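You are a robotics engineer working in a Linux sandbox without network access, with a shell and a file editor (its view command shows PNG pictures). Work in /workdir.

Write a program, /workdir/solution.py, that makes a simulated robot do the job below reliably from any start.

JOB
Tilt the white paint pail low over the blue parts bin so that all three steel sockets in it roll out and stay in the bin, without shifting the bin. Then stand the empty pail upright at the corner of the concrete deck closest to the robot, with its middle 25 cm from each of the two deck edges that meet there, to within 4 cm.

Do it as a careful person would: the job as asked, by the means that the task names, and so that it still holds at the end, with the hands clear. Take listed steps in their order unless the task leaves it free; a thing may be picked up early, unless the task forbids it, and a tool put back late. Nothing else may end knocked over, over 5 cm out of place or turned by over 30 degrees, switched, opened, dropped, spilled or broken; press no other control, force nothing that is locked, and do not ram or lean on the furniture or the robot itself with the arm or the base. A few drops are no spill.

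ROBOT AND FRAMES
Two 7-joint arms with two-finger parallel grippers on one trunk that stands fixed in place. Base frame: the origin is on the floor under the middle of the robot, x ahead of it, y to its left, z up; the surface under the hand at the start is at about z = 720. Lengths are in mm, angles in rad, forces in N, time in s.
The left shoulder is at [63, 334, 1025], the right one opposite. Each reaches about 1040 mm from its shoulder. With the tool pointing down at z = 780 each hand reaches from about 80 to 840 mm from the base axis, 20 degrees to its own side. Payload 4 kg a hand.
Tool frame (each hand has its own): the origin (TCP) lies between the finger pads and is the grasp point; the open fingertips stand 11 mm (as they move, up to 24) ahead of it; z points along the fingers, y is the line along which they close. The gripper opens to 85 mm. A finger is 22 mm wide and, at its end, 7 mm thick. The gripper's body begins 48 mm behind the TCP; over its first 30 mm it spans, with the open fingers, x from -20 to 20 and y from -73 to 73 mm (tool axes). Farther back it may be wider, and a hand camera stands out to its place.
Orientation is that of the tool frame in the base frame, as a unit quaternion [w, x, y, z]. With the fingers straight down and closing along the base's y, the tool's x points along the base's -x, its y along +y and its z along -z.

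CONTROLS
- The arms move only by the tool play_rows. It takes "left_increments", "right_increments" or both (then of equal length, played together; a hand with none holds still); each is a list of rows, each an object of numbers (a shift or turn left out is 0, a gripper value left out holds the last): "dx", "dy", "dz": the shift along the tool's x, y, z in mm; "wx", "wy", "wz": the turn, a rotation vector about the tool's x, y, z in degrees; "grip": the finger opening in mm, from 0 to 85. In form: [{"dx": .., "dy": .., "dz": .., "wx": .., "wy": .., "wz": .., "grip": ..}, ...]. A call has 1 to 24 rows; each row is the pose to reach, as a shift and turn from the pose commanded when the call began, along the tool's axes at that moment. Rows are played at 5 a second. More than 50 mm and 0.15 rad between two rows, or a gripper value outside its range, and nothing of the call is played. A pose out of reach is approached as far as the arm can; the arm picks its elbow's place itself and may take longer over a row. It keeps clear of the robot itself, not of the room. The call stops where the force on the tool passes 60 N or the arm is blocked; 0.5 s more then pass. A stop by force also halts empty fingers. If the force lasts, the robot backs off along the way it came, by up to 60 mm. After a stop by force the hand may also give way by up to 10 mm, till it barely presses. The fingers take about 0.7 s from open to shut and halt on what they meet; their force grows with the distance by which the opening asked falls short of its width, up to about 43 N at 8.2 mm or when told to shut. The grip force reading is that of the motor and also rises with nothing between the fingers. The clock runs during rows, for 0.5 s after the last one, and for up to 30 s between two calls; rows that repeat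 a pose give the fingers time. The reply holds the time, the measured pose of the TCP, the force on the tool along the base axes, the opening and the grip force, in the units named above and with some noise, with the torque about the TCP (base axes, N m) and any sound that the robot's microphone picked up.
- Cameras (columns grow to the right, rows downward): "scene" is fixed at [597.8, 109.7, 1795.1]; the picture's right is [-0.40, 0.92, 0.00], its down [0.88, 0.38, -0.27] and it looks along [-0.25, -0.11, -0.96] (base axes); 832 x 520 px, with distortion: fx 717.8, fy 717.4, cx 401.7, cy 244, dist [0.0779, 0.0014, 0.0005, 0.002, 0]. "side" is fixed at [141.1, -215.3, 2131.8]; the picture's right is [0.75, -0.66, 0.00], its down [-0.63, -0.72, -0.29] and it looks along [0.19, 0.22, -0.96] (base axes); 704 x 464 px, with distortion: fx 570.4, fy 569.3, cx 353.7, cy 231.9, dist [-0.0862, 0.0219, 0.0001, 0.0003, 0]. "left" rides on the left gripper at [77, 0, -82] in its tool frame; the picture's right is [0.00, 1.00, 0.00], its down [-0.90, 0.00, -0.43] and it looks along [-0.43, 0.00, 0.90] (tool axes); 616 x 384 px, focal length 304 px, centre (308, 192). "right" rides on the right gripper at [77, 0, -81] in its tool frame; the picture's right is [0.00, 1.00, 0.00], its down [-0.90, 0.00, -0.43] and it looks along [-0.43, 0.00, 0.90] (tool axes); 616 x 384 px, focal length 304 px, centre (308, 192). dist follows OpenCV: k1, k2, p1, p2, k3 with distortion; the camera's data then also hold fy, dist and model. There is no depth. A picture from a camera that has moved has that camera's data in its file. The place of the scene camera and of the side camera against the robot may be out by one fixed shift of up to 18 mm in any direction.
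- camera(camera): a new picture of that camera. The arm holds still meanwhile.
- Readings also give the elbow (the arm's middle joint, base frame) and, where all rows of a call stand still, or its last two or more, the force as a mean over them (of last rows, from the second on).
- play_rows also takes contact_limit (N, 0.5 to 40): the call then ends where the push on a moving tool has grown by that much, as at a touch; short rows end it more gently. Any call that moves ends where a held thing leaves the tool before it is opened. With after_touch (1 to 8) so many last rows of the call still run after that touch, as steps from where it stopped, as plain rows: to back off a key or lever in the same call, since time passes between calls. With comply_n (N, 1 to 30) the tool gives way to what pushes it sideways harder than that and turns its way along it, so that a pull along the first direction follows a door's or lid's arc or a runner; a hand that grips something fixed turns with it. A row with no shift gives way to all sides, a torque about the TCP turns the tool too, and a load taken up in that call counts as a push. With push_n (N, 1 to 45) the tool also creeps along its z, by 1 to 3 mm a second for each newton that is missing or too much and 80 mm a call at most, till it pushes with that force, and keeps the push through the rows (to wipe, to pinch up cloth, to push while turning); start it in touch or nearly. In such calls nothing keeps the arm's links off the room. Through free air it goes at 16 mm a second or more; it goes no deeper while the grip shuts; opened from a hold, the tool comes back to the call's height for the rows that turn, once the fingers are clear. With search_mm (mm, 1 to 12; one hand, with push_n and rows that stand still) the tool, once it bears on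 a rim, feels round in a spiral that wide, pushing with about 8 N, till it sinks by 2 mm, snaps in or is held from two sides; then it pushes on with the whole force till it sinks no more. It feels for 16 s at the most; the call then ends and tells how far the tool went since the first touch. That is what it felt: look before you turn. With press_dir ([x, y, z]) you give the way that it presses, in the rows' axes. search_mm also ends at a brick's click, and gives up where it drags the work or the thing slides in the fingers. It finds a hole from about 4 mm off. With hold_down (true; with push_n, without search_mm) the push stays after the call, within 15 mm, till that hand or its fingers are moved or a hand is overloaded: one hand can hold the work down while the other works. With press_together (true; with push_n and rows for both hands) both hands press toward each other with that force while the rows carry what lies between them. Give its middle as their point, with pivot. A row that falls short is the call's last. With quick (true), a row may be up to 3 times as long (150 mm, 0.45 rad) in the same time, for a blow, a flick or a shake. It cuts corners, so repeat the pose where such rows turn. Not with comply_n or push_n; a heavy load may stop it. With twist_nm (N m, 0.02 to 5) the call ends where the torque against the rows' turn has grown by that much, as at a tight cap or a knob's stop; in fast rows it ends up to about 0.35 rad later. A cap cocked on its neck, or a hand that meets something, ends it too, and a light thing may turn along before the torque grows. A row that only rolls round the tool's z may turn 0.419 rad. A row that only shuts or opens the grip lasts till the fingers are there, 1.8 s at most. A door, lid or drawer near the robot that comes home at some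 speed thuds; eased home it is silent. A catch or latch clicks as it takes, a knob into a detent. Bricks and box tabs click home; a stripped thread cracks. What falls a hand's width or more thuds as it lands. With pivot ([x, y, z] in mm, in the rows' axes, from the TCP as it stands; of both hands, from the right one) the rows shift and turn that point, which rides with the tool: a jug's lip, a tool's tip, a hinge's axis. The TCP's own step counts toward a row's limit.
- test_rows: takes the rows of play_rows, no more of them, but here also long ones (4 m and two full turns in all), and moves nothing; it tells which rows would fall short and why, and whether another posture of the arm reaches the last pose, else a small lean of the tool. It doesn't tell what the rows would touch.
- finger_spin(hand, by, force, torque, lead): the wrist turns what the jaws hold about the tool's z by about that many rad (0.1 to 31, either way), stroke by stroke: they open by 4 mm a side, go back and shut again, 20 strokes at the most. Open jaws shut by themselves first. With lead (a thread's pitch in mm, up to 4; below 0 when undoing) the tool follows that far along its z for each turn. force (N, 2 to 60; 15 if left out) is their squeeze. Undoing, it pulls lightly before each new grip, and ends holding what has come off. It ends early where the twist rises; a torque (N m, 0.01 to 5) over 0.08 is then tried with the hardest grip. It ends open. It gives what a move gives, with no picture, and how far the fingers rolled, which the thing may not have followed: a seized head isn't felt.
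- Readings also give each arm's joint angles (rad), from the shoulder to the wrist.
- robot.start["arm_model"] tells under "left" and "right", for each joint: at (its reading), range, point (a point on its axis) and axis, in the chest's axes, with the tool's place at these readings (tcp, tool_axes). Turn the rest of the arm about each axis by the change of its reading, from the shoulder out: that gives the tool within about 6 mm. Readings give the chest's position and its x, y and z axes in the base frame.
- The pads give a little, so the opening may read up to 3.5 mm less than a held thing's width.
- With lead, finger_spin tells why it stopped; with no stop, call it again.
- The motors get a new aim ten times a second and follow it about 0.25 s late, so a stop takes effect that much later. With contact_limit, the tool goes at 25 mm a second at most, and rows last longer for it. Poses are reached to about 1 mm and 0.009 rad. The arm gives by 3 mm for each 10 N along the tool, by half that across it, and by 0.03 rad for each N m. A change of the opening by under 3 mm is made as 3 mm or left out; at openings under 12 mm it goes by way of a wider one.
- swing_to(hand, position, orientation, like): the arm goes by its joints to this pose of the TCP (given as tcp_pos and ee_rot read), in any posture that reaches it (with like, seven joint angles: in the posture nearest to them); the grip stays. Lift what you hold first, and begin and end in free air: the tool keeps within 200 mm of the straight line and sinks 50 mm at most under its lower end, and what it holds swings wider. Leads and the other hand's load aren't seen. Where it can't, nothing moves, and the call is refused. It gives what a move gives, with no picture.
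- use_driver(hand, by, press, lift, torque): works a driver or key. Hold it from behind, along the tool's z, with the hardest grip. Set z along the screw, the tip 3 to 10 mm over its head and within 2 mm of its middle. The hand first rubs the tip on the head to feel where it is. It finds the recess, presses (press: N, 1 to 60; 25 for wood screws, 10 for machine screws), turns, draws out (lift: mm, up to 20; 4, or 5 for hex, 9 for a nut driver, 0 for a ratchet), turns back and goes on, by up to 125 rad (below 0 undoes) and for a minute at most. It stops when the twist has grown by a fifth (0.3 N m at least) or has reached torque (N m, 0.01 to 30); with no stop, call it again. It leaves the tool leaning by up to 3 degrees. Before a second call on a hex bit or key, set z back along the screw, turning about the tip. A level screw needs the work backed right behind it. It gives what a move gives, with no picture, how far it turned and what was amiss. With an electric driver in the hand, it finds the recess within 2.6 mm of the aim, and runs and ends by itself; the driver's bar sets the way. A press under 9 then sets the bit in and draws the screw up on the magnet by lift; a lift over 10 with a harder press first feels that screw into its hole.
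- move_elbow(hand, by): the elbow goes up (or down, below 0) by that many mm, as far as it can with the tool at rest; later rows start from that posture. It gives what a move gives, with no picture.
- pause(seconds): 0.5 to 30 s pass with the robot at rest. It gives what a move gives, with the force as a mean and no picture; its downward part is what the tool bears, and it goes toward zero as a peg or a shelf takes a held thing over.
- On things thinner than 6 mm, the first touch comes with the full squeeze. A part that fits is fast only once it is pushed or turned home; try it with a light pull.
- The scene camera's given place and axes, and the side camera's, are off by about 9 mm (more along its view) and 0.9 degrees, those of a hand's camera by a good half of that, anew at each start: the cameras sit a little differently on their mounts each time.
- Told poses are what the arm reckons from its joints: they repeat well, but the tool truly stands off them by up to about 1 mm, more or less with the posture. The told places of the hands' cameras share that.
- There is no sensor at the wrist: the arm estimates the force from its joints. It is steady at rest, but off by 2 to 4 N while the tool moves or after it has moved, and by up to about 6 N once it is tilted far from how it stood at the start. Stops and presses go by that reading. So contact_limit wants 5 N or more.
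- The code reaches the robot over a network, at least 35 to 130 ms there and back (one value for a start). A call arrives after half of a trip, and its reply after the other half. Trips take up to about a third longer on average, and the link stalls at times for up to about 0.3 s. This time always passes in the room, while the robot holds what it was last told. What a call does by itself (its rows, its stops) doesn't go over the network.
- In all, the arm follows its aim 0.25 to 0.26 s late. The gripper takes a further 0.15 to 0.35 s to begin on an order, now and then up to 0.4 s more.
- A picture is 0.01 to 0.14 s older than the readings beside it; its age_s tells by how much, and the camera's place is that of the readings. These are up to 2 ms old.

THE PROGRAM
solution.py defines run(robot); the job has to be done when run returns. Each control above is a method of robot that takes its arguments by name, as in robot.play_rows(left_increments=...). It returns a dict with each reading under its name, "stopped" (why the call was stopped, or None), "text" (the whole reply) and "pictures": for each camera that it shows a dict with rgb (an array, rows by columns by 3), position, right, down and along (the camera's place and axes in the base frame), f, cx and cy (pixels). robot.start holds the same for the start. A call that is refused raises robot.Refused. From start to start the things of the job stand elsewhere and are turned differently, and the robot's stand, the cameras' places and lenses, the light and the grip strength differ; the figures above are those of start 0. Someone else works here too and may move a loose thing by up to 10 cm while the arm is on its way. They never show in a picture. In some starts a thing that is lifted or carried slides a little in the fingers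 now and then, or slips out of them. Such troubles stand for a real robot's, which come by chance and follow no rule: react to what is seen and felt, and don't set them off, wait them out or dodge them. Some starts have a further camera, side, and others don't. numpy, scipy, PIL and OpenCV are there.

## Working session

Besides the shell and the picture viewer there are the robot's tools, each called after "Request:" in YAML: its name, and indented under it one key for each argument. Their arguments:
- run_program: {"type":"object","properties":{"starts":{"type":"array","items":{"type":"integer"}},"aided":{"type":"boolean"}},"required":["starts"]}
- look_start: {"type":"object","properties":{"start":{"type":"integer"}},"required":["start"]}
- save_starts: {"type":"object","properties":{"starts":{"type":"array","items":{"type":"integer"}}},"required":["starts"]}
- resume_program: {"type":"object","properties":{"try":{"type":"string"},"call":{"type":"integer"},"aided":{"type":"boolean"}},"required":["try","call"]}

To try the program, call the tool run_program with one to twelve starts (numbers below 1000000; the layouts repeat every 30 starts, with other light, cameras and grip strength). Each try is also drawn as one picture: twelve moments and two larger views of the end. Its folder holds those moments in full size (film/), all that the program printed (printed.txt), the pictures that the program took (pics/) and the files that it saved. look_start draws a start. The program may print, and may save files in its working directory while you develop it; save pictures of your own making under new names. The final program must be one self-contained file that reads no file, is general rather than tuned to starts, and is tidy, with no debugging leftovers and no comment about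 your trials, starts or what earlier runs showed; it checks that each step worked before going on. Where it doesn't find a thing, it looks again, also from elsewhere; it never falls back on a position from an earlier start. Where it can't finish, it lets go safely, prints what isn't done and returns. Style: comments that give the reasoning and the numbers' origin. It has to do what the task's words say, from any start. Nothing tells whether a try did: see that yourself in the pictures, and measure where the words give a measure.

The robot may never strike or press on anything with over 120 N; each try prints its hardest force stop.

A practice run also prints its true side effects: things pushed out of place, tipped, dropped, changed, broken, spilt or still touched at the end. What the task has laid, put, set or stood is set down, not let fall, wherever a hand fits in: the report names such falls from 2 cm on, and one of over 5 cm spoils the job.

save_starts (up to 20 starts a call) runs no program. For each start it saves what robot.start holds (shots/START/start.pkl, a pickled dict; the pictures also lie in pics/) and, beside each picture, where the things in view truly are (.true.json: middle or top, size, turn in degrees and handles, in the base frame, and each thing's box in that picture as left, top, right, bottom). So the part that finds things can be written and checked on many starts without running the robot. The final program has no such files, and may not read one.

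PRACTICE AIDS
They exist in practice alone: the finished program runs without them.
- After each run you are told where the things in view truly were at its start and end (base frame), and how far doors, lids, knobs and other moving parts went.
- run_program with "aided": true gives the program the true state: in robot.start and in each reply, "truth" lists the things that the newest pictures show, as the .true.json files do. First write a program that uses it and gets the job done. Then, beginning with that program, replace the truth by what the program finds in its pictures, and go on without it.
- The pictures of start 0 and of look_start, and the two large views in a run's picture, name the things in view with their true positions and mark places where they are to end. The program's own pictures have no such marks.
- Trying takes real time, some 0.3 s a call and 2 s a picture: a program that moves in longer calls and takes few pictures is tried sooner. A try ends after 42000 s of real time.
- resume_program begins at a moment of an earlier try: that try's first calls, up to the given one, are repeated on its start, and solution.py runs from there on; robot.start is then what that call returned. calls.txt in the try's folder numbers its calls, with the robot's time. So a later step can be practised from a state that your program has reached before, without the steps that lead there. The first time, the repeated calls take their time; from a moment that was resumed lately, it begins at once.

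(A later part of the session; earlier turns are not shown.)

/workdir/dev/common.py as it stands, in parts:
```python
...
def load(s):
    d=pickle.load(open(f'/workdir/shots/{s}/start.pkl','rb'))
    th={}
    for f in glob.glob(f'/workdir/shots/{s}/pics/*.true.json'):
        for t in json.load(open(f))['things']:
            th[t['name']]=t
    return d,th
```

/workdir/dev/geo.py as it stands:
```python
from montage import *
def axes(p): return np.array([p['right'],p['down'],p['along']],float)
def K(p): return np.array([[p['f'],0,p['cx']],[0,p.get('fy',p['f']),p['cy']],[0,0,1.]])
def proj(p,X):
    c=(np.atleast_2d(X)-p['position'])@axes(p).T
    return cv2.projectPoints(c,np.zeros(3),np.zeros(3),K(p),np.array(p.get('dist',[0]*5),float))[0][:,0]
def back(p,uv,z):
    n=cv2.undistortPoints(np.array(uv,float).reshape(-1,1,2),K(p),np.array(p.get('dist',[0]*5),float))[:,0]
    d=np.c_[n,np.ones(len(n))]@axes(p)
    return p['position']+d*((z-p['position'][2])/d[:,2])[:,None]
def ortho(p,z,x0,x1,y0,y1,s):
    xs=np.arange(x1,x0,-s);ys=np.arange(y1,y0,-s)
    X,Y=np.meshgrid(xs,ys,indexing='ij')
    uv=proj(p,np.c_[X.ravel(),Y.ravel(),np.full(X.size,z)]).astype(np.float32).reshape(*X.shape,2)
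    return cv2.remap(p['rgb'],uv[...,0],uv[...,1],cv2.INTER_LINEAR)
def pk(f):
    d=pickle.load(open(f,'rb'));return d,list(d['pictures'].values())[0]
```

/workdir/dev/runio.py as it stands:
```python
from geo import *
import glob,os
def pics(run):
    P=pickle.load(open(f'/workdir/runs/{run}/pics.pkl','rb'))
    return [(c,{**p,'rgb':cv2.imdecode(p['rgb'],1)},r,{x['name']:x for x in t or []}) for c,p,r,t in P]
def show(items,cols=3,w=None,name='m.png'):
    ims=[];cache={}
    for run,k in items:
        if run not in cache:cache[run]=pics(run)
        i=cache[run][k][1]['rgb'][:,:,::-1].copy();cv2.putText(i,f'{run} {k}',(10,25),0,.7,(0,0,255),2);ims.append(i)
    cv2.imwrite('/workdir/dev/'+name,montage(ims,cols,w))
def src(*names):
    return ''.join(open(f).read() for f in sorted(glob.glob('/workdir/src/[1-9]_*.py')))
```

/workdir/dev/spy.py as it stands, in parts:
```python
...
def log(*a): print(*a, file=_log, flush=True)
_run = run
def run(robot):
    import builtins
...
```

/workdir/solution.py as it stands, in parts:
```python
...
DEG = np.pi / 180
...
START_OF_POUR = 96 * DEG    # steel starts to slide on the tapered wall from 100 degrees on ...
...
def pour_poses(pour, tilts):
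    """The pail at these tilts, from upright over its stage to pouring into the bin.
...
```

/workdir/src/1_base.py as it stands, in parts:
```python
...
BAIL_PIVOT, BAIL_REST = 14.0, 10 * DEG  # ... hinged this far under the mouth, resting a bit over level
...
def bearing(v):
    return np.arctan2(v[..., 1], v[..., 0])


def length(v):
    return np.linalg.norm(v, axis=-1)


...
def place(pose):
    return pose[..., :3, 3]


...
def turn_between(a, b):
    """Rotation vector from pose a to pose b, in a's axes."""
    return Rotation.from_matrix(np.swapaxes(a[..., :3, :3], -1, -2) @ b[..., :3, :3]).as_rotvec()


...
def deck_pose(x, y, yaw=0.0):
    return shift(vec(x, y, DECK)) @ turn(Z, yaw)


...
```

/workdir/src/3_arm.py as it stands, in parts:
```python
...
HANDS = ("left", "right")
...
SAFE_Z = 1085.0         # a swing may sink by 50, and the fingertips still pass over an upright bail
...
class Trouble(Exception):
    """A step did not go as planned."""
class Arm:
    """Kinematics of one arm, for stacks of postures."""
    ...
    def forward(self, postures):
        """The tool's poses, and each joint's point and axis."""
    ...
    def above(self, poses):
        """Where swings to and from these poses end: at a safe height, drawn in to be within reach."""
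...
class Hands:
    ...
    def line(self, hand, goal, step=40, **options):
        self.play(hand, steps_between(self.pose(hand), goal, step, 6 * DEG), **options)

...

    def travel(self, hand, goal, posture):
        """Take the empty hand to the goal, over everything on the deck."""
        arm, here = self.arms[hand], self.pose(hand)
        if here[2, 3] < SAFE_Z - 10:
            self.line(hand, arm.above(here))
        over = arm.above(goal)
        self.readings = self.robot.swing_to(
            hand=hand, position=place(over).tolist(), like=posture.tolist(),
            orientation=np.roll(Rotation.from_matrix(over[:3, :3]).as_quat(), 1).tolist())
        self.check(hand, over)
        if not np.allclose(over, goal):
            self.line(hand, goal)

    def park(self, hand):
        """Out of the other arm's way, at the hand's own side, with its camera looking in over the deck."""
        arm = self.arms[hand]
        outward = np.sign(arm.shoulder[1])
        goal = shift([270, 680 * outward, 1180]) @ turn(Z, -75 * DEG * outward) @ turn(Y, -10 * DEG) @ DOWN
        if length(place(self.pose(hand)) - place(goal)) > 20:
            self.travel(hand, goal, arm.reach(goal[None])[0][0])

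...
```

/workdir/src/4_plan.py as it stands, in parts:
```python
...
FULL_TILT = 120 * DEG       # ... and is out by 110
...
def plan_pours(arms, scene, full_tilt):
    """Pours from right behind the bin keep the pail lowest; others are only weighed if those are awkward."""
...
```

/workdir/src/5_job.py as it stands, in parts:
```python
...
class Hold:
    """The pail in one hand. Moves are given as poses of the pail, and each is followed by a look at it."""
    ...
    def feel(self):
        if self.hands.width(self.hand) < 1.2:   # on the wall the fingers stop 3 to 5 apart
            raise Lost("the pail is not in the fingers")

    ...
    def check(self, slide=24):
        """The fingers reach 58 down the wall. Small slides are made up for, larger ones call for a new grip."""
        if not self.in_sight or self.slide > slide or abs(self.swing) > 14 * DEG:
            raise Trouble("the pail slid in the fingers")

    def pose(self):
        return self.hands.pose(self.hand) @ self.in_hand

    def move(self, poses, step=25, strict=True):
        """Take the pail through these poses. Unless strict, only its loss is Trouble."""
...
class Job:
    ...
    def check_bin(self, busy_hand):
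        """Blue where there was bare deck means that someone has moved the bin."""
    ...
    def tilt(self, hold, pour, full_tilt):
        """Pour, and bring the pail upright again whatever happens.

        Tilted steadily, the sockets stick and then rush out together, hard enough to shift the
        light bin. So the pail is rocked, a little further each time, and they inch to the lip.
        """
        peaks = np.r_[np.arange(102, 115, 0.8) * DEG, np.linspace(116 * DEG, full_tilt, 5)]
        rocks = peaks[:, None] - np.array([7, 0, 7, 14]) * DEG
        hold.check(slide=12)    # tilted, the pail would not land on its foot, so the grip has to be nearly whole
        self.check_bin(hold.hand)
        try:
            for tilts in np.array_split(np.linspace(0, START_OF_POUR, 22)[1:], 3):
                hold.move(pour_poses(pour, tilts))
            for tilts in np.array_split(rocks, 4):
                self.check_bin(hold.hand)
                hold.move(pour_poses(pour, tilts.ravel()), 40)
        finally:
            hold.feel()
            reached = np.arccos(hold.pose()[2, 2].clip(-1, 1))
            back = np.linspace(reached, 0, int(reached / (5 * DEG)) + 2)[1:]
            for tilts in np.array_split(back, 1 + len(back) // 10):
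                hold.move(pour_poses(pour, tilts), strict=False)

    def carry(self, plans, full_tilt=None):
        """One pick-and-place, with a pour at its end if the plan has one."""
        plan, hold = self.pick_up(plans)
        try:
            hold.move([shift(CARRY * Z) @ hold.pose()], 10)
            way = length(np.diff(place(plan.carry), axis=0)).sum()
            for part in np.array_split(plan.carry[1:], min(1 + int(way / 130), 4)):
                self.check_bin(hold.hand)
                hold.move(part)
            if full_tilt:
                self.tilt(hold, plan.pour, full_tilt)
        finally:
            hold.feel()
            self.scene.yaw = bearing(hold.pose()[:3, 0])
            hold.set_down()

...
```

View /workdir/dev/m.png

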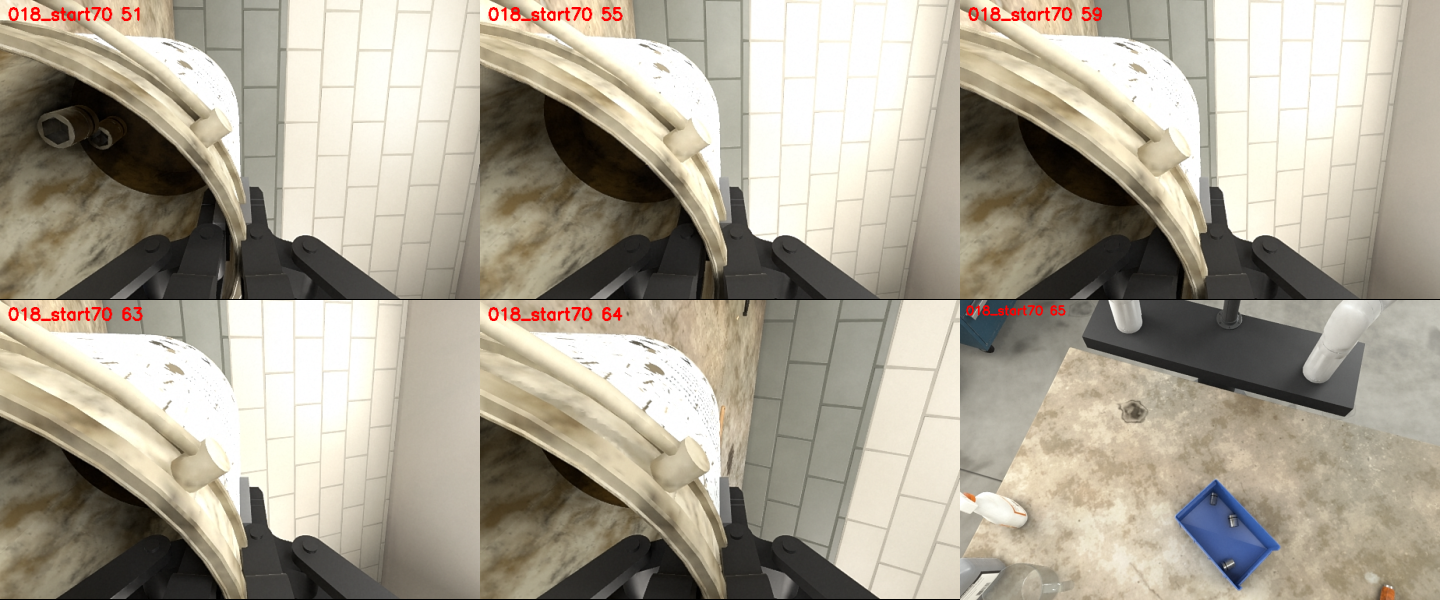

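View /workdir/runs/018_start70/film/03_172s.png

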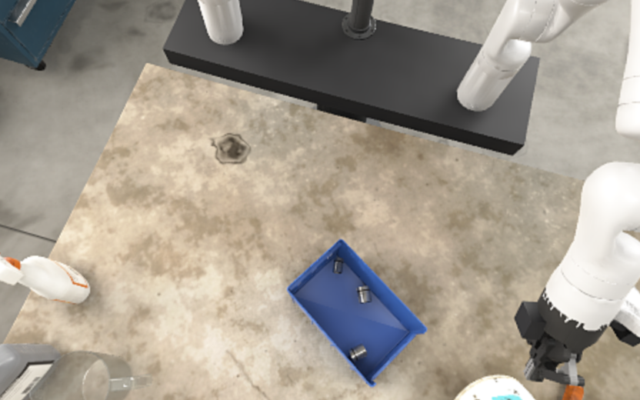

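```bash
cd /workdir; cp -r src dev/src_018; python3 - <<'E'
import re
p='src/5_job.py';s=open(p).read()
old=s[s.index("        peaks = np.r_[np.arange(102"):s.index("    def carry(self, plans")]
new='''        def swing(begin, end, strict=True):
            if begin != end:
                tilts = np.linspace(begin, end, int(abs(end - begin) / (7.5 * DEG)) + 2)[1:]
                hold.move(pour_poses(pour, tilts), 48, strict)

        peaks = np.r_[np.arange(102, 115, 0.8) * DEG, np.linspace(116 * DEG, full_tilt, 5)]
        rocks = peaks[:, None] - np.array([7, 0, 7, 14]) * DEG
        # Half tilted, the pail is off the deck and hangs by friction alone: no place to stop and look.
        foot_low = 30 * DEG if pour.direct else 0
        hold.check(slide=12)    # the grip has to be nearly whole for this
        self.check_bin(hold.hand)
        try:
            swing(0, foot_low)
            swing(foot_low, START_OF_POUR)
            for tilts in np.array_split(rocks, 4):
                self.check_bin(hold.hand)
                hold.move(pour_poses(pour, tilts.ravel()), 40)
        finally:
            hold.feel()
            reached = np.arccos(hold.pose()[2, 2].clip(-1, 1))
            swing(reached, min(reached, foot_low), strict=False)
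            swing(min(reached, foot_low), 0, strict=False)

'''
s=s.replace(old,new);open(p,'w').write(s)
E
cat > dev/drop.py <<'E'

# ---- dev only: let the pail go on purpose at some tilt, to see how it lands
DROP = __DROP__
_tilt = Job.tilt
def tilt(self, hold, pour, full_tilt):
    if getattr(self, 'dropped', 0): return _tilt(self, hold, pour, full_tilt)
    self.dropped = 1
    rng = np.random.default_rng(int(abs(self.scene.spot[0]) * 1000))
    t = DROP[rng.integers(len(DROP))] * DEG
    back = rng.integers(2)
    log('>> DROP at', round(t / DEG), 'back' if back else 'up', 'direct' if pour.direct else 'off-axis')
    if back:
        hold.move(pour_poses(pour, np.linspace(0, 96 * DEG, 14)[1:]), 48)
        peaks = np.r_[np.arange(102, 115, 0.8) * DEG, np.linspace(116 * DEG, full_tilt, 5)]
        rocks = peaks[:, None] - np.array([7, 0, 7, 14]) * DEG
        hold.move(pour_poses(pour, rocks.ravel()), 40, False)
        hold.move(pour_poses(pour, np.linspace(106 * DEG, t, 10)), 48, False)
    else:
        hold.move(pour_poses(pour, np.linspace(0, t, 10)[1:]), 48)
    self.hands.readings = self.hands.robot.play_rows(**{f"{hold.hand}_increments": [{"grip": 13}] * 6})
    self.hands.readings = self.hands.robot.play_rows(**{f"{hold.hand}_increments": [{"grip": 0}] * 6})
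    hold.feel()
Job.tilt = tilt
Job.ROUNDS = __ROUNDS__
E
cat mk.sh; cat src/[1-9]_*.py <(sed 's/__DROP__/[42,52,62,72]/;s/__ROUNDS__/1/' dev/drop.py) dev/spy.py > solution.py; python3 -c "import solution"
```

```text
#!/bin/sh
cd /workdir; cat src/[1-9]_*.py dev/spy.py > solution.py; python3 -m pyflakes solution.py 2>/dev/null; python3 -c "import ast;ast.parse(open('solution.py').read())"
```

Request:
run_program:
  starts: [0,1,2,3,4,5,6,7,8,9]

```text
start 0: the program ran to its end; ended at 101 s after 45 calls; force stops 0; side effects: none; picture: runs/019_start0/film.png
truly, at the start (base frame, mm): paint pail middle [430.0, -80.0, 815.0], turned -90.0 degrees; parts bin middle [506.0, 179.0, 782.0], turned -78.0 degrees; 14 mm socket middle [430.0, -110.0, 740.0], turned -90.0 degrees; 17 mm socket middle [405.0, -80.0, 740.0], turned -90.0 degrees; 19 mm socket middle [455.0, -80.0, 740.0], turned -90.0 degrees; deck end top [410.0, -230.0, 720.0], turned -90.0 degrees; pail handle middle [474.0, -30.0, 907.0], turned to -0.0 degrees (shut 0.0, open 160.0)
truly, at the end (base frame, mm): paint pail middle [474.0, -125.0, 815.0], turned -114.0 degrees; parts bin middle [506.0, 179.0, 782.0], turned -78.0 degrees; 14 mm socket middle [480.0, -87.0, 740.0], turned -100.0 degrees; 17 mm socket middle [469.0, -67.0, 740.0], turned -72.0 degrees; 19 mm socket middle [503.0, -82.0, 740.0], turned -127.0 degrees; deck end top [410.0, -230.0, 720.0], turned -90.0 degrees
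truly, parts that move: pail handle turns from 0 (shut) to 160 (open) degrees: -0 at the start, -0 to -0 on the way, 0 at the end; degreaser bottle trigger turns from 0 (shut) to 20 (open) degrees: -0 at the start, -0 to -0 on the way, -0 at the end
Looking again: the pail is not in the fingers
Not done: the pail is not empty; only 0 sockets show in the bin; the pail is not at the corner.

start 1: the program ran to its end; ended at 116 s after 54 calls; force stops 0; side effects: none; picture: runs/019_start1/film.png
truly, at the start (base frame, mm): paint pail middle [430.0, -80.0, 815.0], turned -90.0 degrees; parts bin middle [311.0, 159.0, 782.0], turned 18.0 degrees; 14 mm socket middle [430.0, -110.0, 740.0], turned -90.0 degrees; 17 mm socket middle [405.0, -80.0, 740.0], turned -90.0 degrees; 19 mm socket middle [455.0, -80.0, 740.0], turned -90.0 degrees; deck end top [410.0, -230.0, 720.0], turned -90.0 degrees; pail handle middle [474.0, -30.0, 907.0], turned to -0.0 degrees (shut 0.0, open 160.0)
truly, at the end (base frame, mm): paint pail middle [511.0, 379.0, 815.0], turned 28.0 degrees; parts bin middle [311.0, 159.0, 782.0], turned 18.0 degrees; 19 mm socket middle [462.0, 371.0, 740.0], turned 30.0 degrees; deck end top [410.0, -230.0, 720.0], turned -90.0 degrees; pail handle middle [446.0, 394.0, 907.0], turned to -0.0 degrees (shut 0.0, open 160.0)
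truly, parts that move: pail handle turns from 0 (shut) to 160 (open) degrees: -0 at the start, -0 to -0 on the way, -0 at the end; degreaser bottle trigger turns from 0 (shut) to 20 (open) degrees: -0 at the start, -0 to -0 on the way, -0 at the end
Looking again: the pail is not in the fingers
Not done: the pail is not empty; only 0 sockets show in the bin; the pail is not at the corner.

start 2: the program ran to its end; ended at 122 s after 56 calls; force stops 0; side effects: pail was dropped, not set down; picture: runs/019_start2/film.png
truly, at the start (base frame, mm): paint pail middle [430.0, -80.0, 815.0], turned -90.0 degrees; parts bin middle [688.0, 204.0, 782.0], turned -56.0 degrees; 14 mm socket middle [430.0, -110.0, 740.0], turned -90.0 degrees; 17 mm socket middle [405.0, -80.0, 740.0], turned -90.0 degrees; 19 mm socket middle [455.0, -80.0, 740.0], turned -90.0 degrees; deck end top [410.0, -230.0, 720.0], turned -90.0 degrees; pail handle middle [474.0, -30.0, 907.0], turned to -0.0 degrees (shut 0.0, open 160.0)
truly, at the end (base frame, mm): paint pail middle [573.0, -96.0, 815.0], turned -114.0 degrees; parts bin middle [687.0, 207.0, 782.0], turned -56.0 degrees; 14 mm socket middle [678.0, 259.0, 740.0], turned -49.0 degrees; 17 mm socket middle [656.0, 247.0, 736.0], turned 52.0 degrees; 19 mm socket middle [698.0, 151.0, 738.0], turned 133.0 degrees; deck end top [410.0, -230.0, 720.0], turned -90.0 degrees
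truly, parts that move: pail handle turns from 0 (shut) to 160 (open) degrees: -0 at the start, -0 to -0 on the way, -0 at the end; degreaser bottle trigger turns from 0 (shut) to 20 (open) degrees: -0 at the start, -0 to -0 on the way, -0 at the end
Looking again: the pail is not in the fingers
Not done: the pail is not empty; only 0 sockets show in the bin; the pail is not at the corner.

start 3: the program ran to its end; ended at 63 s after 23 calls; force stops 0; side effects: none; picture: runs/019_start3/film.png
truly, at the start (base frame, mm): paint pail middle [480.0, -80.0, 815.0], turned -90.0 degrees; parts bin middle [456.0, 364.0, 782.0], turned -43.0 degrees; 14 mm socket middle [480.0, -110.0, 740.0], turned -90.0 degrees; 17 mm socket middle [455.0, -80.0, 740.0], turned -90.0 degrees; 19 mm socket middle [505.0, -80.0, 740.0], turned -90.0 degrees; deck end top [460.0, -230.0, 720.0], turned -90.0 degrees; pail handle middle [524.0, -30.0, 907.0], turned to -0.0 degrees (shut 0.0, open 160.0)
truly, at the end (base frame, mm): paint pail middle [480.0, -80.0, 815.0], turned -90.0 degrees; parts bin middle [456.0, 364.0, 782.0], turned -43.0 degrees; 14 mm socket middle [480.0, -110.0, 740.0], turned -90.0 degrees; 17 mm socket middle [455.0, -80.0, 740.0], turned -90.0 degrees; 19 mm socket middle [505.0, -80.0, 740.0], turned -90.0 degrees; deck end top [460.0, -230.0, 720.0], turned -90.0 degrees
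truly, parts that move: pail handle turns from 0 (shut) to 160 (open) degrees: -0 at the start, -0 to -0 on the way, -0 at the end
Looking again: it found no way there; nothing moved
Not done: the pail is not empty; only 0 sockets show in the bin; the pail is not at the corner.

start 4: the program ran to its end; ended at 99 s after 50 calls; force stops 0; side effects: none; picture: runs/019_start4/film.png
truly, at the start (base frame, mm): paint pail middle [430.0, -130.0, 815.0], turned -90.0 degrees; parts bin middle [434.0, 303.0, 782.0], turned 145.0 degrees; 14 mm socket middle [430.0, -160.0, 740.0], turned -90.0 degrees; 17 mm socket middle [405.0, -130.0, 740.0], turned -90.0 degrees; 19 mm socket middle [455.0, -130.0, 740.0], turned -90.0 degrees; deck end top [410.0, -280.0, 720.0], turned -90.0 degrees; pail handle middle [474.0, -80.0, 907.0], turned to -0.0 degrees (shut 0.0, open 160.0)
truly, at the end (base frame, mm): paint pail middle [567.0, 17.0, 815.0], turned 2.0 degrees; parts bin middle [434.0, 303.0, 782.0], turned 145.0 degrees; 14 mm socket middle [572.0, 78.0, 740.0], turned 32.0 degrees; 17 mm socket middle [525.0, 59.0, 740.0], turned -18.0 degrees; 19 mm socket middle [549.0, 73.0, 740.0], turned -45.0 degrees; deck end top [410.0, -280.0, 720.0], turned -90.0 degrees
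truly, parts that move: pail handle turns from 0 (shut) to 160 (open) degrees: -0 at the start, -0 to -0 on the way, -0 at the end
Looking again: the pail is not in the fingers
Not done: the pail is not empty; only 0 sockets show in the bin; the pail is not at the corner.

start 5: the program ran to its end; ended at 94 s after 56 calls; force stops 0; side effects: pail was dropped, not set down; picture: runs/019_start5/film.png
truly, at the start (base frame, mm): paint pail middle [430.0, -30.0, 815.0], turned -90.0 degrees; parts bin middle [462.0, 497.0, 782.0], turned 116.0 degrees; 14 mm socket middle [430.0, -60.0, 740.0], turned -90.0 degrees; 17 mm socket middle [405.0, -30.0, 740.0], turned -90.0 degrees; 19 mm socket middle [455.0, -30.0, 740.0], turned -90.0 degrees; deck end top [410.0, -180.0, 720.0], turned -90.0 degrees; pail handle middle [474.0, 20.0, 907.0], turned to -0.0 degrees (shut 0.0, open 160.0)
truly, at the end (base frame, mm): paint pail middle [658.0, 401.0, 815.0], turned -22.0 degrees; parts bin middle [461.0, 498.0, 783.0], turned 116.0 degrees; 14 mm socket middle [628.0, 410.0, 740.0], turned -2.0 degrees; 17 mm socket middle [603.0, 404.0, 740.0], turned 9.0 degrees; 19 mm socket middle [612.0, 432.0, 740.0], turned -52.0 degrees; deck end top [410.0, -180.0, 720.0], turned -90.0 degrees
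truly, parts that move: pail handle turns from 0 (shut) to 160 (open) degrees: -0 at the start, -0 to -0 on the way, -0 at the end; degreaser bottle trigger turns from 0 (shut) to 20 (open) degrees: -0 at the start, -0 to -0 on the way, -0 at the end
Looking again: the pail is not in the fingers
Not done: the pail is not empty; only 0 sockets show in the bin; the pail is not at the corner.

start 6: the program ran to its end; ended at 109 s after 50 calls; force stops 0; side effects: none; picture: runs/019_start6/film.png
truly, at the start (base frame, mm): paint pail middle [480.0, -80.0, 815.0], turned -90.0 degrees; parts bin middle [358.0, 358.0, 782.0], turned 55.0 degrees; 14 mm socket middle [480.0, -110.0, 740.0], turned -90.0 degrees; 17 mm socket middle [455.0, -80.0, 740.0], turned -90.0 degrees; 19 mm socket middle [505.0, -80.0, 740.0], turned -90.0 degrees; deck end top [460.0, -230.0, 720.0], turned -90.0 degrees; pail handle middle [524.0, -30.0, 907.0], turned to -0.0 degrees (shut 0.0, open 160.0)
truly, at the end (base frame, mm): paint pail middle [439.0, 37.0, 815.0], turned -83.0 degrees; parts bin middle [358.0, 358.0, 782.0], turned 55.0 degrees; 14 mm socket middle [429.0, 73.0, 740.0], turned -63.0 degrees; 17 mm socket middle [410.0, 86.0, 740.0], turned -66.0 degrees; 19 mm socket middle [440.0, 94.0, 740.0], turned -76.0 degrees; deck end top [460.0, -230.0, 720.0], turned -90.0 degrees
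truly, parts that move: pail handle turns from 0 (shut) to 160 (open) degrees: -0 at the start, -0 to -0 on the way, -0 at the end; degreaser bottle trigger turns from 0 (shut) to 20 (open) degrees: -0 at the start, -0 to -0 on the way, -0 at the end
Looking again: the pail is not in the fingers
Not done: the pail is not empty; only 0 sockets show in the bin; the pail is not at the corner.

start 7: the program ran to its end; ended at 132 s after 57 calls; force stops 0; side effects: none; picture: runs/019_start7/film.png
truly, at the start (base frame, mm): paint pail middle [430.0, -80.0, 815.0], turned -90.0 degrees; parts bin middle [341.0, 361.0, 782.0], turned -105.0 degrees; 14 mm socket middle [430.0, -110.0, 740.0], turned -90.0 degrees; 17 mm socket middle [405.0, -80.0, 740.0], turned -90.0 degrees; 19 mm socket middle [455.0, -80.0, 740.0], turned -90.0 degrees; deck end top [410.0, -230.0, 720.0], turned -90.0 degrees; pail handle middle [474.0, -30.0, 907.0], turned to -0.0 degrees (shut 0.0, open 160.0)
truly, at the end (base frame, mm): paint pail middle [427.0, 62.0, 815.0], turned -89.0 degrees; parts bin middle [341.0, 362.0, 782.0], turned -105.0 degrees; 14 mm socket middle [401.0, 383.0, 735.0], turned 174.0 degrees; 17 mm socket middle [307.0, 406.0, 737.0], turned 11.0 degrees; 19 mm socket middle [350.0, 416.0, 740.0], turned 142.0 degrees; deck end top [410.0, -230.0, 720.0], turned -90.0 degrees
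truly, parts that move: pail handle turns from 0 (shut) to 160 (open) degrees: -0 at the start, -0 to -0 on the way, -0 at the end; degreaser bottle trigger turns from 0 (shut) to 20 (open) degrees: -0 at the start, -0 to -0 on the way, -0 at the end
Looking again: the pail is not in the fingers
Not done: the pail is not empty; only 0 sockets show in the bin; the pail is not at the corner.

start 8: the program ran to its end; ended at 112 s after 55 calls; force stops 0; side effects: none; picture: runs/019_start8/film.png
truly, at the start (base frame, mm): paint pail middle [430.0, -30.0, 815.0], turned -90.0 degrees; parts bin middle [554.0, 388.0, 782.0], turned -6.0 degrees; 14 mm socket middle [430.0, -60.0, 740.0], turned -90.0 degrees; 17 mm socket middle [405.0, -30.0, 740.0], turned -90.0 degrees; 19 mm socket middle [455.0, -30.0, 740.0], turned -90.0 degrees; deck end top [410.0, -180.0, 720.0], turned -90.0 degrees; pail handle middle [474.0, 20.0, 907.0], turned to -0.0 degrees (shut 0.0, open 160.0)
truly, at the end (base frame, mm): paint pail middle [586.0, 56.0, 815.0], turned -76.0 degrees; parts bin middle [554.0, 388.0, 782.0], turned -6.0 degrees; 14 mm socket middle [516.0, 449.0, 735.0], turned -142.0 degrees; 17 mm socket middle [501.0, 411.0, 736.0], turned 174.0 degrees; 19 mm socket middle [554.0, 402.0, 738.0], turned -143.0 degrees; deck end top [410.0, -180.0, 720.0], turned -90.0 degrees
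truly, parts that move: pail handle turns from 0 (shut) to 160 (open) degrees: -0 at the start, -0 to -0 on the way, -0 at the end; degreaser bottle trigger turns from 0 (shut) to 20 (open) degrees: -0 at the start, -0 to -0 on the way, -0 at the end
Looking again: the pail is not in the fingers
Not done: the pail is not empty; only 0 sockets show in the bin; the pail is not at the corner.

start 9: the program ran to its end; ended at 129 s after 61 calls; force stops 0; side effects: pail tipped; picture: runs/019_start9/film.png
truly, at the start (base frame, mm): paint pail middle [430.0, -80.0, 815.0], turned -90.0 degrees; parts bin middle [464.0, 426.0, 782.0], turned -46.0 degrees; 14 mm socket middle [430.0, -110.0, 740.0], turned -90.0 degrees; 17 mm socket middle [405.0, -80.0, 740.0], turned -90.0 degrees; 19 mm socket middle [455.0, -80.0, 740.0], turned -90.0 degrees; deck end top [410.0, -230.0, 720.0], turned -90.0 degrees; pail handle middle [474.0, -30.0, 907.0], turned to -0.0 degrees (shut 0.0, open 160.0)
truly, at the end (base frame, mm): paint pail middle [662.0, 118.0, 798.0], turned -146.0 degrees; parts bin middle [462.0, 428.0, 782.0], turned -46.0 degrees; 14 mm socket middle [422.0, 471.0, 740.0], turned 16.0 degrees; 17 mm socket middle [502.0, 445.0, 737.0], turned 147.0 degrees; 19 mm socket middle [404.0, 442.0, 738.0], turned -68.0 degrees; deck end top [410.0, -230.0, 720.0], turned -90.0 degrees
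truly, parts that move: pail handle turns from 0 (shut) to 160 (open) degrees: -0 at the start, -0 to 20.5 on the way, 20.5 at the end; degreaser bottle trigger turns from 0 (shut) to 20 (open) degrees: -0 at the start, -0 to -0 on the way, -0 at the end
Looking again: the pail is not in the fingers
Not done: the pail is not empty; only 0 sockets show in the bin; the pail is not at the corner.
```

```bash
cd /workdir; for s in 0 1 2 4 5 6 7 8 9; do echo -n "$s "; grep DROP runs/019_start$s/log.txt; done; cat runs/019_start3/log.txt | tail -12; grep -l REFUSED runs/01[2-8]_*/log.txt | tr '\n' ' '; grep -h -B2 REFUSED runs/01[2-8]_*/log.txt | head -30
```

```text
0 >> DROP at 42 up direct
1 >> DROP at 52 up direct
2 >> DROP at 52 back direct
4 >> DROP at 42 up direct
5 >> DROP at 72 up direct
6 >> DROP at 42 up direct
7 >> DROP at 42 back direct
8 >> DROP at 42 back direct
9 >> DROP at 62 back direct
  swin l 44.4 [ 408.  351. 1092.] w 85.0 0.1 Fz 2.3 
 pic7 left 44.4
  swin l 48.6 [ 269.  680. 1179.] w 85.0 0.0 Fz 0.4 
  swin r 53.2 [ 441. -125. 1091.] w 85.0 0.0 Fz 0.4 
 pic8 right 53.2
survey [480. -81.] [44. 10.] steel 1874 0 bin [455. 363.] 48 corner [ 251. -501.] 0.0
  swin r 59.1 [ 269. -680. 1180.] w 85.0 0.1 Fz 0.0 
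  play l 60.9 [ 270.  680. 1180.] w 50.3 0.1 Fz 1.1 
REFUSED swing_to it found no way there; nothing moved
>> Looking again: it found no way there; nothing moved
  play l 62.7 [ 270.  680. 1180.] w 85.0 0.0 Fz 1.1 
>> Not done: the pail is not empty; only 0 sockets show in the bin; the pail is not at the corner.
```

View /workdir/runs/019_start9/film.png

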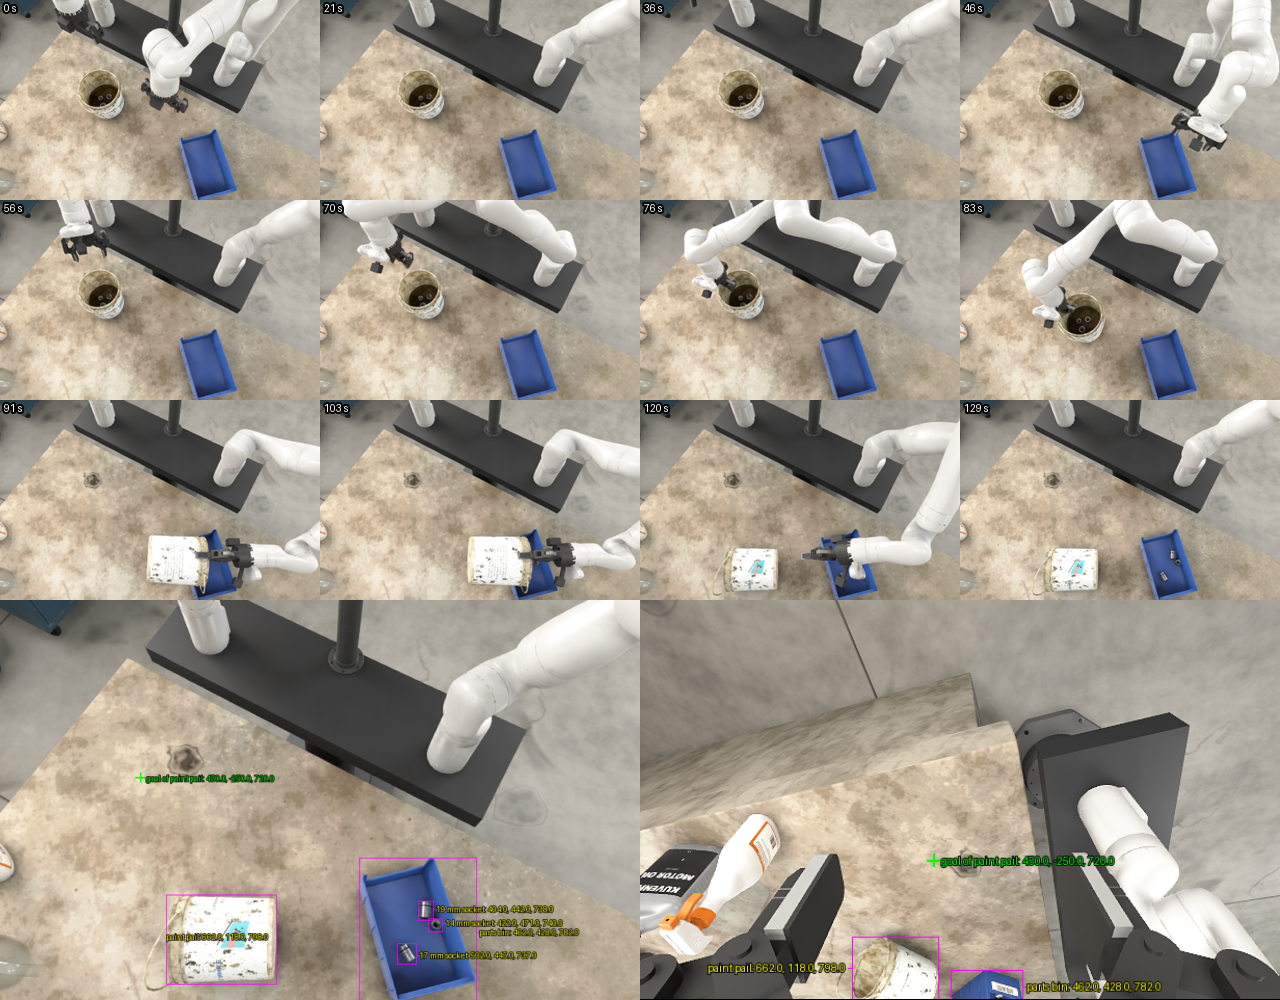

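```bash
cd /workdir; tail -8 runs/019_start3/calls.txt | cut -c1-600; cd dev; cat common.py | head -40; cat t_plan.py
```

```text
15 44.4 s swing_to
16 44.4 s camera
17 48.6 s swing_to
18 53.2 s swing_to
19 53.2 s camera
20 59.1 s swing_to
21 60.9 s play_rows
22 62.7 s play_rows
import pickle, json, glob, numpy as np, cv2
def load(s):
    d=pickle.load(open(f'/workdir/shots/{s}/start.pkl','rb'))
    th={}
    for f in glob.glob(f'/workdir/shots/{s}/pics/*.true.json'):
        for t in json.load(open(f))['things']:
            th[t['name']]=t
    return d,th
from common import *
import time,sys
exec(''.join(open(f'../src/{n}.py').read() for n in ('1_base','2_see','3_arm','4_plan')))
rng=np.random.default_rng(int(sys.argv[1]))
for s in range(int(sys.argv[1]),30,2):
  d,t=load(s);arms={h:Arm(d,h) for h in HANDS}
  P=np.array(t['paint pail']['centre'][:2]);B=t['parts bin'];o=f"{s} {B['centre'][:2]}"
  for k in range(int(sys.argv[2])):
    while 1:
        dp=heading(rng.uniform(0,7))[:2]*100;db=np.zeros(2);dy=0
        if k==0:dp=dp*0
        if k>2:dp,db=db,dp
        if k==2:dy=rng.uniform(-3,3)
        sc=Record(spot=P+dp,yaw=48.8*DEG+dy,bail_raised=BAIL_REST,bin=deck_pose(*(B['centre'][:2]+db),(B['yaw']+90)*DEG),corner=deck_pose(*(P-(230,420))))
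        if from_bin(sc.bin,vec(*sc.spot,DECK)[None])[0][0]>88 and sc.bin[0,3]>P[0]-140:break
    t0=time.time();pl=plan_pours(arms,sc,FULL_TILT);t1=time.time()
    if not pl:o+=f' | NONE {np.round(sc.spot)} {np.round(sc.bin[:2,3])}';continue
    p=pl[0];wr=place(p.path[-1]@p.grasp@shift(-WRIST*Z))
    sc.spot=p.pour.stage;sc.yaw=p.pour.direction-p.pour.lip_azimuth;mv=plan_moves(arms,sc,P+(20,-170))
    o+=f" | {p.hand[0]}{p.rating:.1f} sk{wrap(p.pour.lip_azimuth-bearing(p.grasp[:3,3])-np.pi)/DEG:.0f} a{wrap(p.pour.direction-bearing(sc.bin[:3,0]))/DEG:.0f}{'' if p.pour.direct else '*'}{' %.0fs'%(t1-t0) if t1-t0>3 else ''}{' W'+str(np.round(wr[:2]-P+(430,-80))) if wr[1]-P[1]-80>660 and wr[0]-P[0]+430>520 else ''}{'' if mv else ' NOMOVE'}"
  print(o,flush=True)
```

```bash
cd /workdir/dev; cat > t_sw.py <<'E'
from runio import *
from common import load
exec(src())
d,t=load(3);arms={h:Arm(d,h) for h in HANDS}
sc=Record(spot=np.array([480.,-81]),yaw=44*DEG,bail_raised=BAIL_REST,bin=deck_pose(455,363,48*DEG),corner=deck_pose(251,-501))
P=pics('019_start3');r=P[-1][2]
print(np.round(arms['left'].limits,2))
q0=np.array(P[3][2]['left_joint angles']);print('park',q0)
for p in plan_pours(arms,sc,FULL_TILT):
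    a=arms[p.hand];print(p.hand,round(p.rating,2),np.round(p.posture,2))
    qs=q0+np.linspace(0,1,21)[:,None]*(p.posture-q0);T=place(a.forward(qs)[0]);u=(T[-1]-T[0])/length(T[-1]-T[0])
    print('   dev',round(length(np.cross(T-T[0],u)).max()),'sink',round(min(T[0,2],T[-1,2])-T[:,2].min()),np.round(T[-1]))
E
python3 t_sw.py
```

```text
[[-3.05 -2.2  -3.05  0.03 -3.05 -2.04 -3.05]
 [ 3.05  2.2   3.05  2.53  3.05  2.04  3.05]]
park [-1.094  0.333  0.042  1.035 -0.133  1.901 -0.733]
left 1.99 [ 0.85  0.69  0.01  0.74 -0.01  1.71 -0.98]
   dev 212 sink 0 [ 444. -103. 1085.]
left 1.96 [ 0.88  0.69  0.01  0.74 -0.01  1.71 -0.69]
   dev 218 sink 0 [ 432. -114. 1085.]
left 1.93 [ 0.85  0.69  0.01  0.74 -0.01  1.71 -0.98]
   dev 212 sink 0 [ 444. -103. 1085.]
left 1.88 [ 0.9   0.69  0.01  0.74 -0.01  1.71 -0.4 ]
   dev 222 sink 0 [ 423. -121. 1085.]
left 1.85 [ 0.88  0.69  0.01  0.74 -0.01  1.71 -0.69]
   dev 218 sink 0 [ 432. -114. 1085.]
left 1.79 [ 0.91  0.69  0.01  0.74 -0.01  1.71 -0.09]
   dev 224 sink 0 [ 418. -125. 1085.]
```

```bash
cd /workdir; grep -c TEST runs/01[2-9]_*/log.txt | grep -v ':0'; cd dev; (python3 t_plan.py 0 2 > a.txt & python3 t_plan.py 1 2 > b.txt; wait); sort -n a.txt b.txt
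```

```text
0 [506.0, 179.0] | l2.2 sk0 a75 | l2.1 sk0 a90
1 [311.0, 159.0] | l1.6 sk0 a120 | l1.6 sk0 a120
2 [688.0, 204.0] | l1.7 sk0 a60* 4s | l1.5 sk0 a60* 4s
3 [456.0, 364.0] | l2.0 sk0 a75 | l1.9 sk0 a75
4 [434.0, 303.0] | l1.6 sk0 a-120 | l1.6 sk0 a-120
5 [462.0, 497.0] | l2.1 sk0 a-60 | l2.2 sk0 a-60
6 [358.0, 358.0] | l1.9 sk0 a-45 | l1.9 sk0 a-45
7 [341.0, 361.0] | l1.6 sk0 a120 | l1.6 sk0 a120
8 [554.0, 388.0] | l2.0 sk0 a15 | l1.8 sk0 a30
9 [464.0, 426.0] | l2.1 sk0 a75 | l1.9 sk0 a90
10 [658.0, 171.0] | r1.6 sk0 a-75* 3s | r1.7 sk0 a-75* 4s
11 [404.0, 450.0] | l1.9 sk0 a-90 | l1.9 sk0 a-90
12 [416.0, 437.0] | l1.4 sk0 a-135 | l1.3 sk0 a-135
13 [495.0, 369.0] | l1.9 sk0 a75 | l1.8 sk0 a75
14 [379.0, 326.0] | l2.1 sk0 a-60 | l1.6 sk0 a-45
15 [399.0, 383.0] | l1.9 sk0 a-105 | l1.9 sk0 a-105
16 [560.0, 335.0] | l1.5 sk0 a-180 | l1.8 sk0 a-180
17 [566.0, 122.0] | l1.6 sk0 a120 | l2.0 sk0 a120
18 [375.0, 336.0] | l2.0 sk0 a0 | l1.8 sk0 a15
19 [427.0, 91.0] | l2.1 sk0 a-90 | l2.0 sk0 a-90
20 [391.0, 311.0] | l2.0 sk0 a105 | l1.8 sk0 a105
21 [346.0, 229.0] | l1.7 sk0 a-15* | l1.7 sk0 a-30*
22 [536.0, 437.0] | l1.9 sk0 a105 | l1.5 sk0 a105
23 [653.0, 152.0] | l1.4 sk20 a-75 | l1.4 sk20 a-75
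24 [520.0, 175.0] | l2.2 sk0 a0 | l2.1 sk0 a15
25 [342.0, 218.0] | l1.9 sk0 a15 | l1.9 sk0 a15
26 [560.0, 477.0] | l1.9 sk0 a120 | l1.4 sk0 a120
27 [517.0, 215.0] | l2.2 sk0 a-15 | l2.2 sk0 a-15
28 [365.0, 385.0] | l1.7 sk0 a-105 | l1.7 sk0 a-105
29 [705.0, 212.0] | l1.3 sk0 a-75* 4s | l1.5 sk0 a135* 3s
```

```bash
cd /workdir; python3 - <<'E'
import re
p='src/3_arm.py';s=open(p).read()
old=s[s.index("    def travel(self, hand"):s.index("    def park(self")]
new='''    def swing(self, hand, goal, posture, halvings=2):
        """Go by the joints. A wide arc is refused for straying from the straight line; its halves are not."""
        try:
            self.readings = self.robot.swing_to(
                hand=hand, position=place(goal).tolist(), like=posture.tolist(),
                orientation=np.roll(Rotation.from_matrix(goal[:3, :3]).as_quat(), 1).tolist())
        except self.robot.Refused as refusal:
            if not halvings:
                raise Trouble(f"the {hand} arm cannot swing there: {refusal}") from None
            arm, halfway = self.arms[hand], (posture + self.readings[f"{hand}_joint angles"]) / 2
            self.swing(hand, arm.above(arm.forward(halfway[None])[0][0]), halfway, halvings - 1)
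            self.swing(hand, goal, posture, halvings - 1)
        self.check(hand, goal)

    def travel(self, hand, goal, posture):
        """Take the empty hand to the goal, over everything on the deck."""
        arm, here = self.arms[hand], self.pose(hand)
        if here[2, 3] < SAFE_Z - 10:
            self.line(hand, arm.above(here))
        over = arm.above(goal)
        self.swing(hand, over, posture)
        if not np.allclose(over, goal):
            self.line(hand, goal)

'''
s=s.replace(old,new);open(p,'w').write(s)

p='src/5_job.py';s=open(p).read()
s=re.sub(r"        log\('survey'.*\n.*\n","",s)
s=re.sub(r" +log\(.*\n","",s)
open(p,'w').write(s)

p='dev/spy.py';s=open(p).read()
s=s.replace("_run = run\n",'''def _after(cls, name, fn):
    f = getattr(cls, name)
    def g(self, *a, **k):
        r = f(self, *a, **k); fn(self, r); return r
    setattr(cls, name, g)
def _hf(self, r):
    d = self.in_hand @ np.linalg.inv(self.as_gripped)
    log('watch', np.round(np.r_[d[:3, 3], self.swing / DEG, turn_between(np.eye(4), d)[0] / DEG], 1), round(self.match, 2))
_after(Hold, 'watch', _hf)
_fit = Hold.fit
def fit(self, tries, steps):
    r = _fit(self, tries, steps)
    if steps[0]: log('first', np.round(r / [1, 1, 1, DEG, DEG], 1), round(self.match, 2))
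    return r
Hold.fit = fit
def _sv(self, r):
    s = self.scene
    log('survey', np.round(s.spot), np.round(np.array([s.yaw, s.bail_raised]) / DEG), 'empty', s.pail_empty, s.sockets, 'bin', np.round(s.bin[:2, 3]),
        round(bearing(s.bin[:3, 0]) / DEG), 'corner', np.round(s.corner[:2, 3]), round(bearing(s.corner[:3, 0]) / DEG, 1))
_after(Job, 'survey', _sv)
_after(Job, 'pick_up', lambda self, r: log('plan', r[0].hand, round(r[0].rating, 2), getattr(getattr(r[0], 'pour', None), 'direct', None)))
_run = run
''')
open(p,'w').write(s)
E
grep -n "log(" src/*.py; sed -n '/^class Job/,$p' src/5_job.py | sed -n '1,12p;40,75p'
```

```text
src/2_see.py:14:        red, green, blue = np.moveaxis(np.log(self.rgb + 8), -1, 0)    # 8: the grain in the dark
src/2_see.py:15:        self.light = np.log(self.rgb.mean(-1) + 8)
src/2_see.py:114:    shade = np.log(view.rgb[..., 2] + 8)    # on concrete, blue is the last colour to be overexposed
class Job:
    ROUNDS = 20

    def __init__(self, robot):
        self.hands = Hands(robot)
        self.scene = Record(corner=None, yaw=None)
        self.pours = self.troubles = 0
        self.delivered = False
        self.undone = ["nothing could be begun"]

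    def locate_corner(self):
        """The deck's corner nearest to the robot, looking from further out till one shows."""

    def survey(self):
        """Find bin and pail roughly with the fixed cameras, then exactly from right above."""
        hands, scene = self.hands, self.scene
        for hand in HANDS:
            hands.park(hand)
        if scene.corner is None:
            scene.corner = self.locate_corner()
            for hand in HANDS:
                hands.park(hand)
        views = {camera: hands.view(camera) for camera in (*hands.fixed_cameras, *HANDS)}

        def bin_in(view):
            pose = find_bin(view)
            return pose if pose is None else Record(spot=pose[:2, 3], pose=pose, view=view)

        def pail_in(view):
            spot = find_standing_pail(view, view.eye[:2] - 300, view.eye[:2] + 300)
            return spot if spot is None else Record(spot=spot, view=view)

        rough = [views[camera] for camera in hands.fixed_cameras]
        bin_ = self.seek("bin", [found.spot for found in map(bin_in, rough) if found], bin_in)
        pail = self.seek("pail", [find_standing_pail(view, (150, -800), (1000, 800)) for view in rough], pail_in)
        scene.bin, scene.spot = bin_.pose, pail.spot
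        scene.yaw, scene.bail_raised = find_bail([pail.view, bin_.view, *rough], scene.spot, scene.yaw)
        scene.bare = {camera: bare_deck(view, scene.spot) for camera, view in views.items() if view.clipped <= 0.5}
        scene.pail_empty = steel_in_pail(pail.view, scene.spot) < 80     # one socket shows 250 or more
        scene.sockets = sockets_in_bin(bin_.view, scene.bin)
        for attempt in (2, 4):      # a socket in the shade of a wall may only show from elsewhere
            if scene.pail_empty and scene.sockets < SOCKETS:
                again = hands.look_down(bin_in, bin_.spot, 1195, attempt)
                scene.sockets = max(scene.sockets, sockets_in_bin(again.view, again.pose) if again else 0)

    def check_bin(self, busy_hand):
        """Blue where there was bare deck means that someone has moved the bin."""
        middle = place(self.scene.bin) + BIN_H / 2 * Z
```

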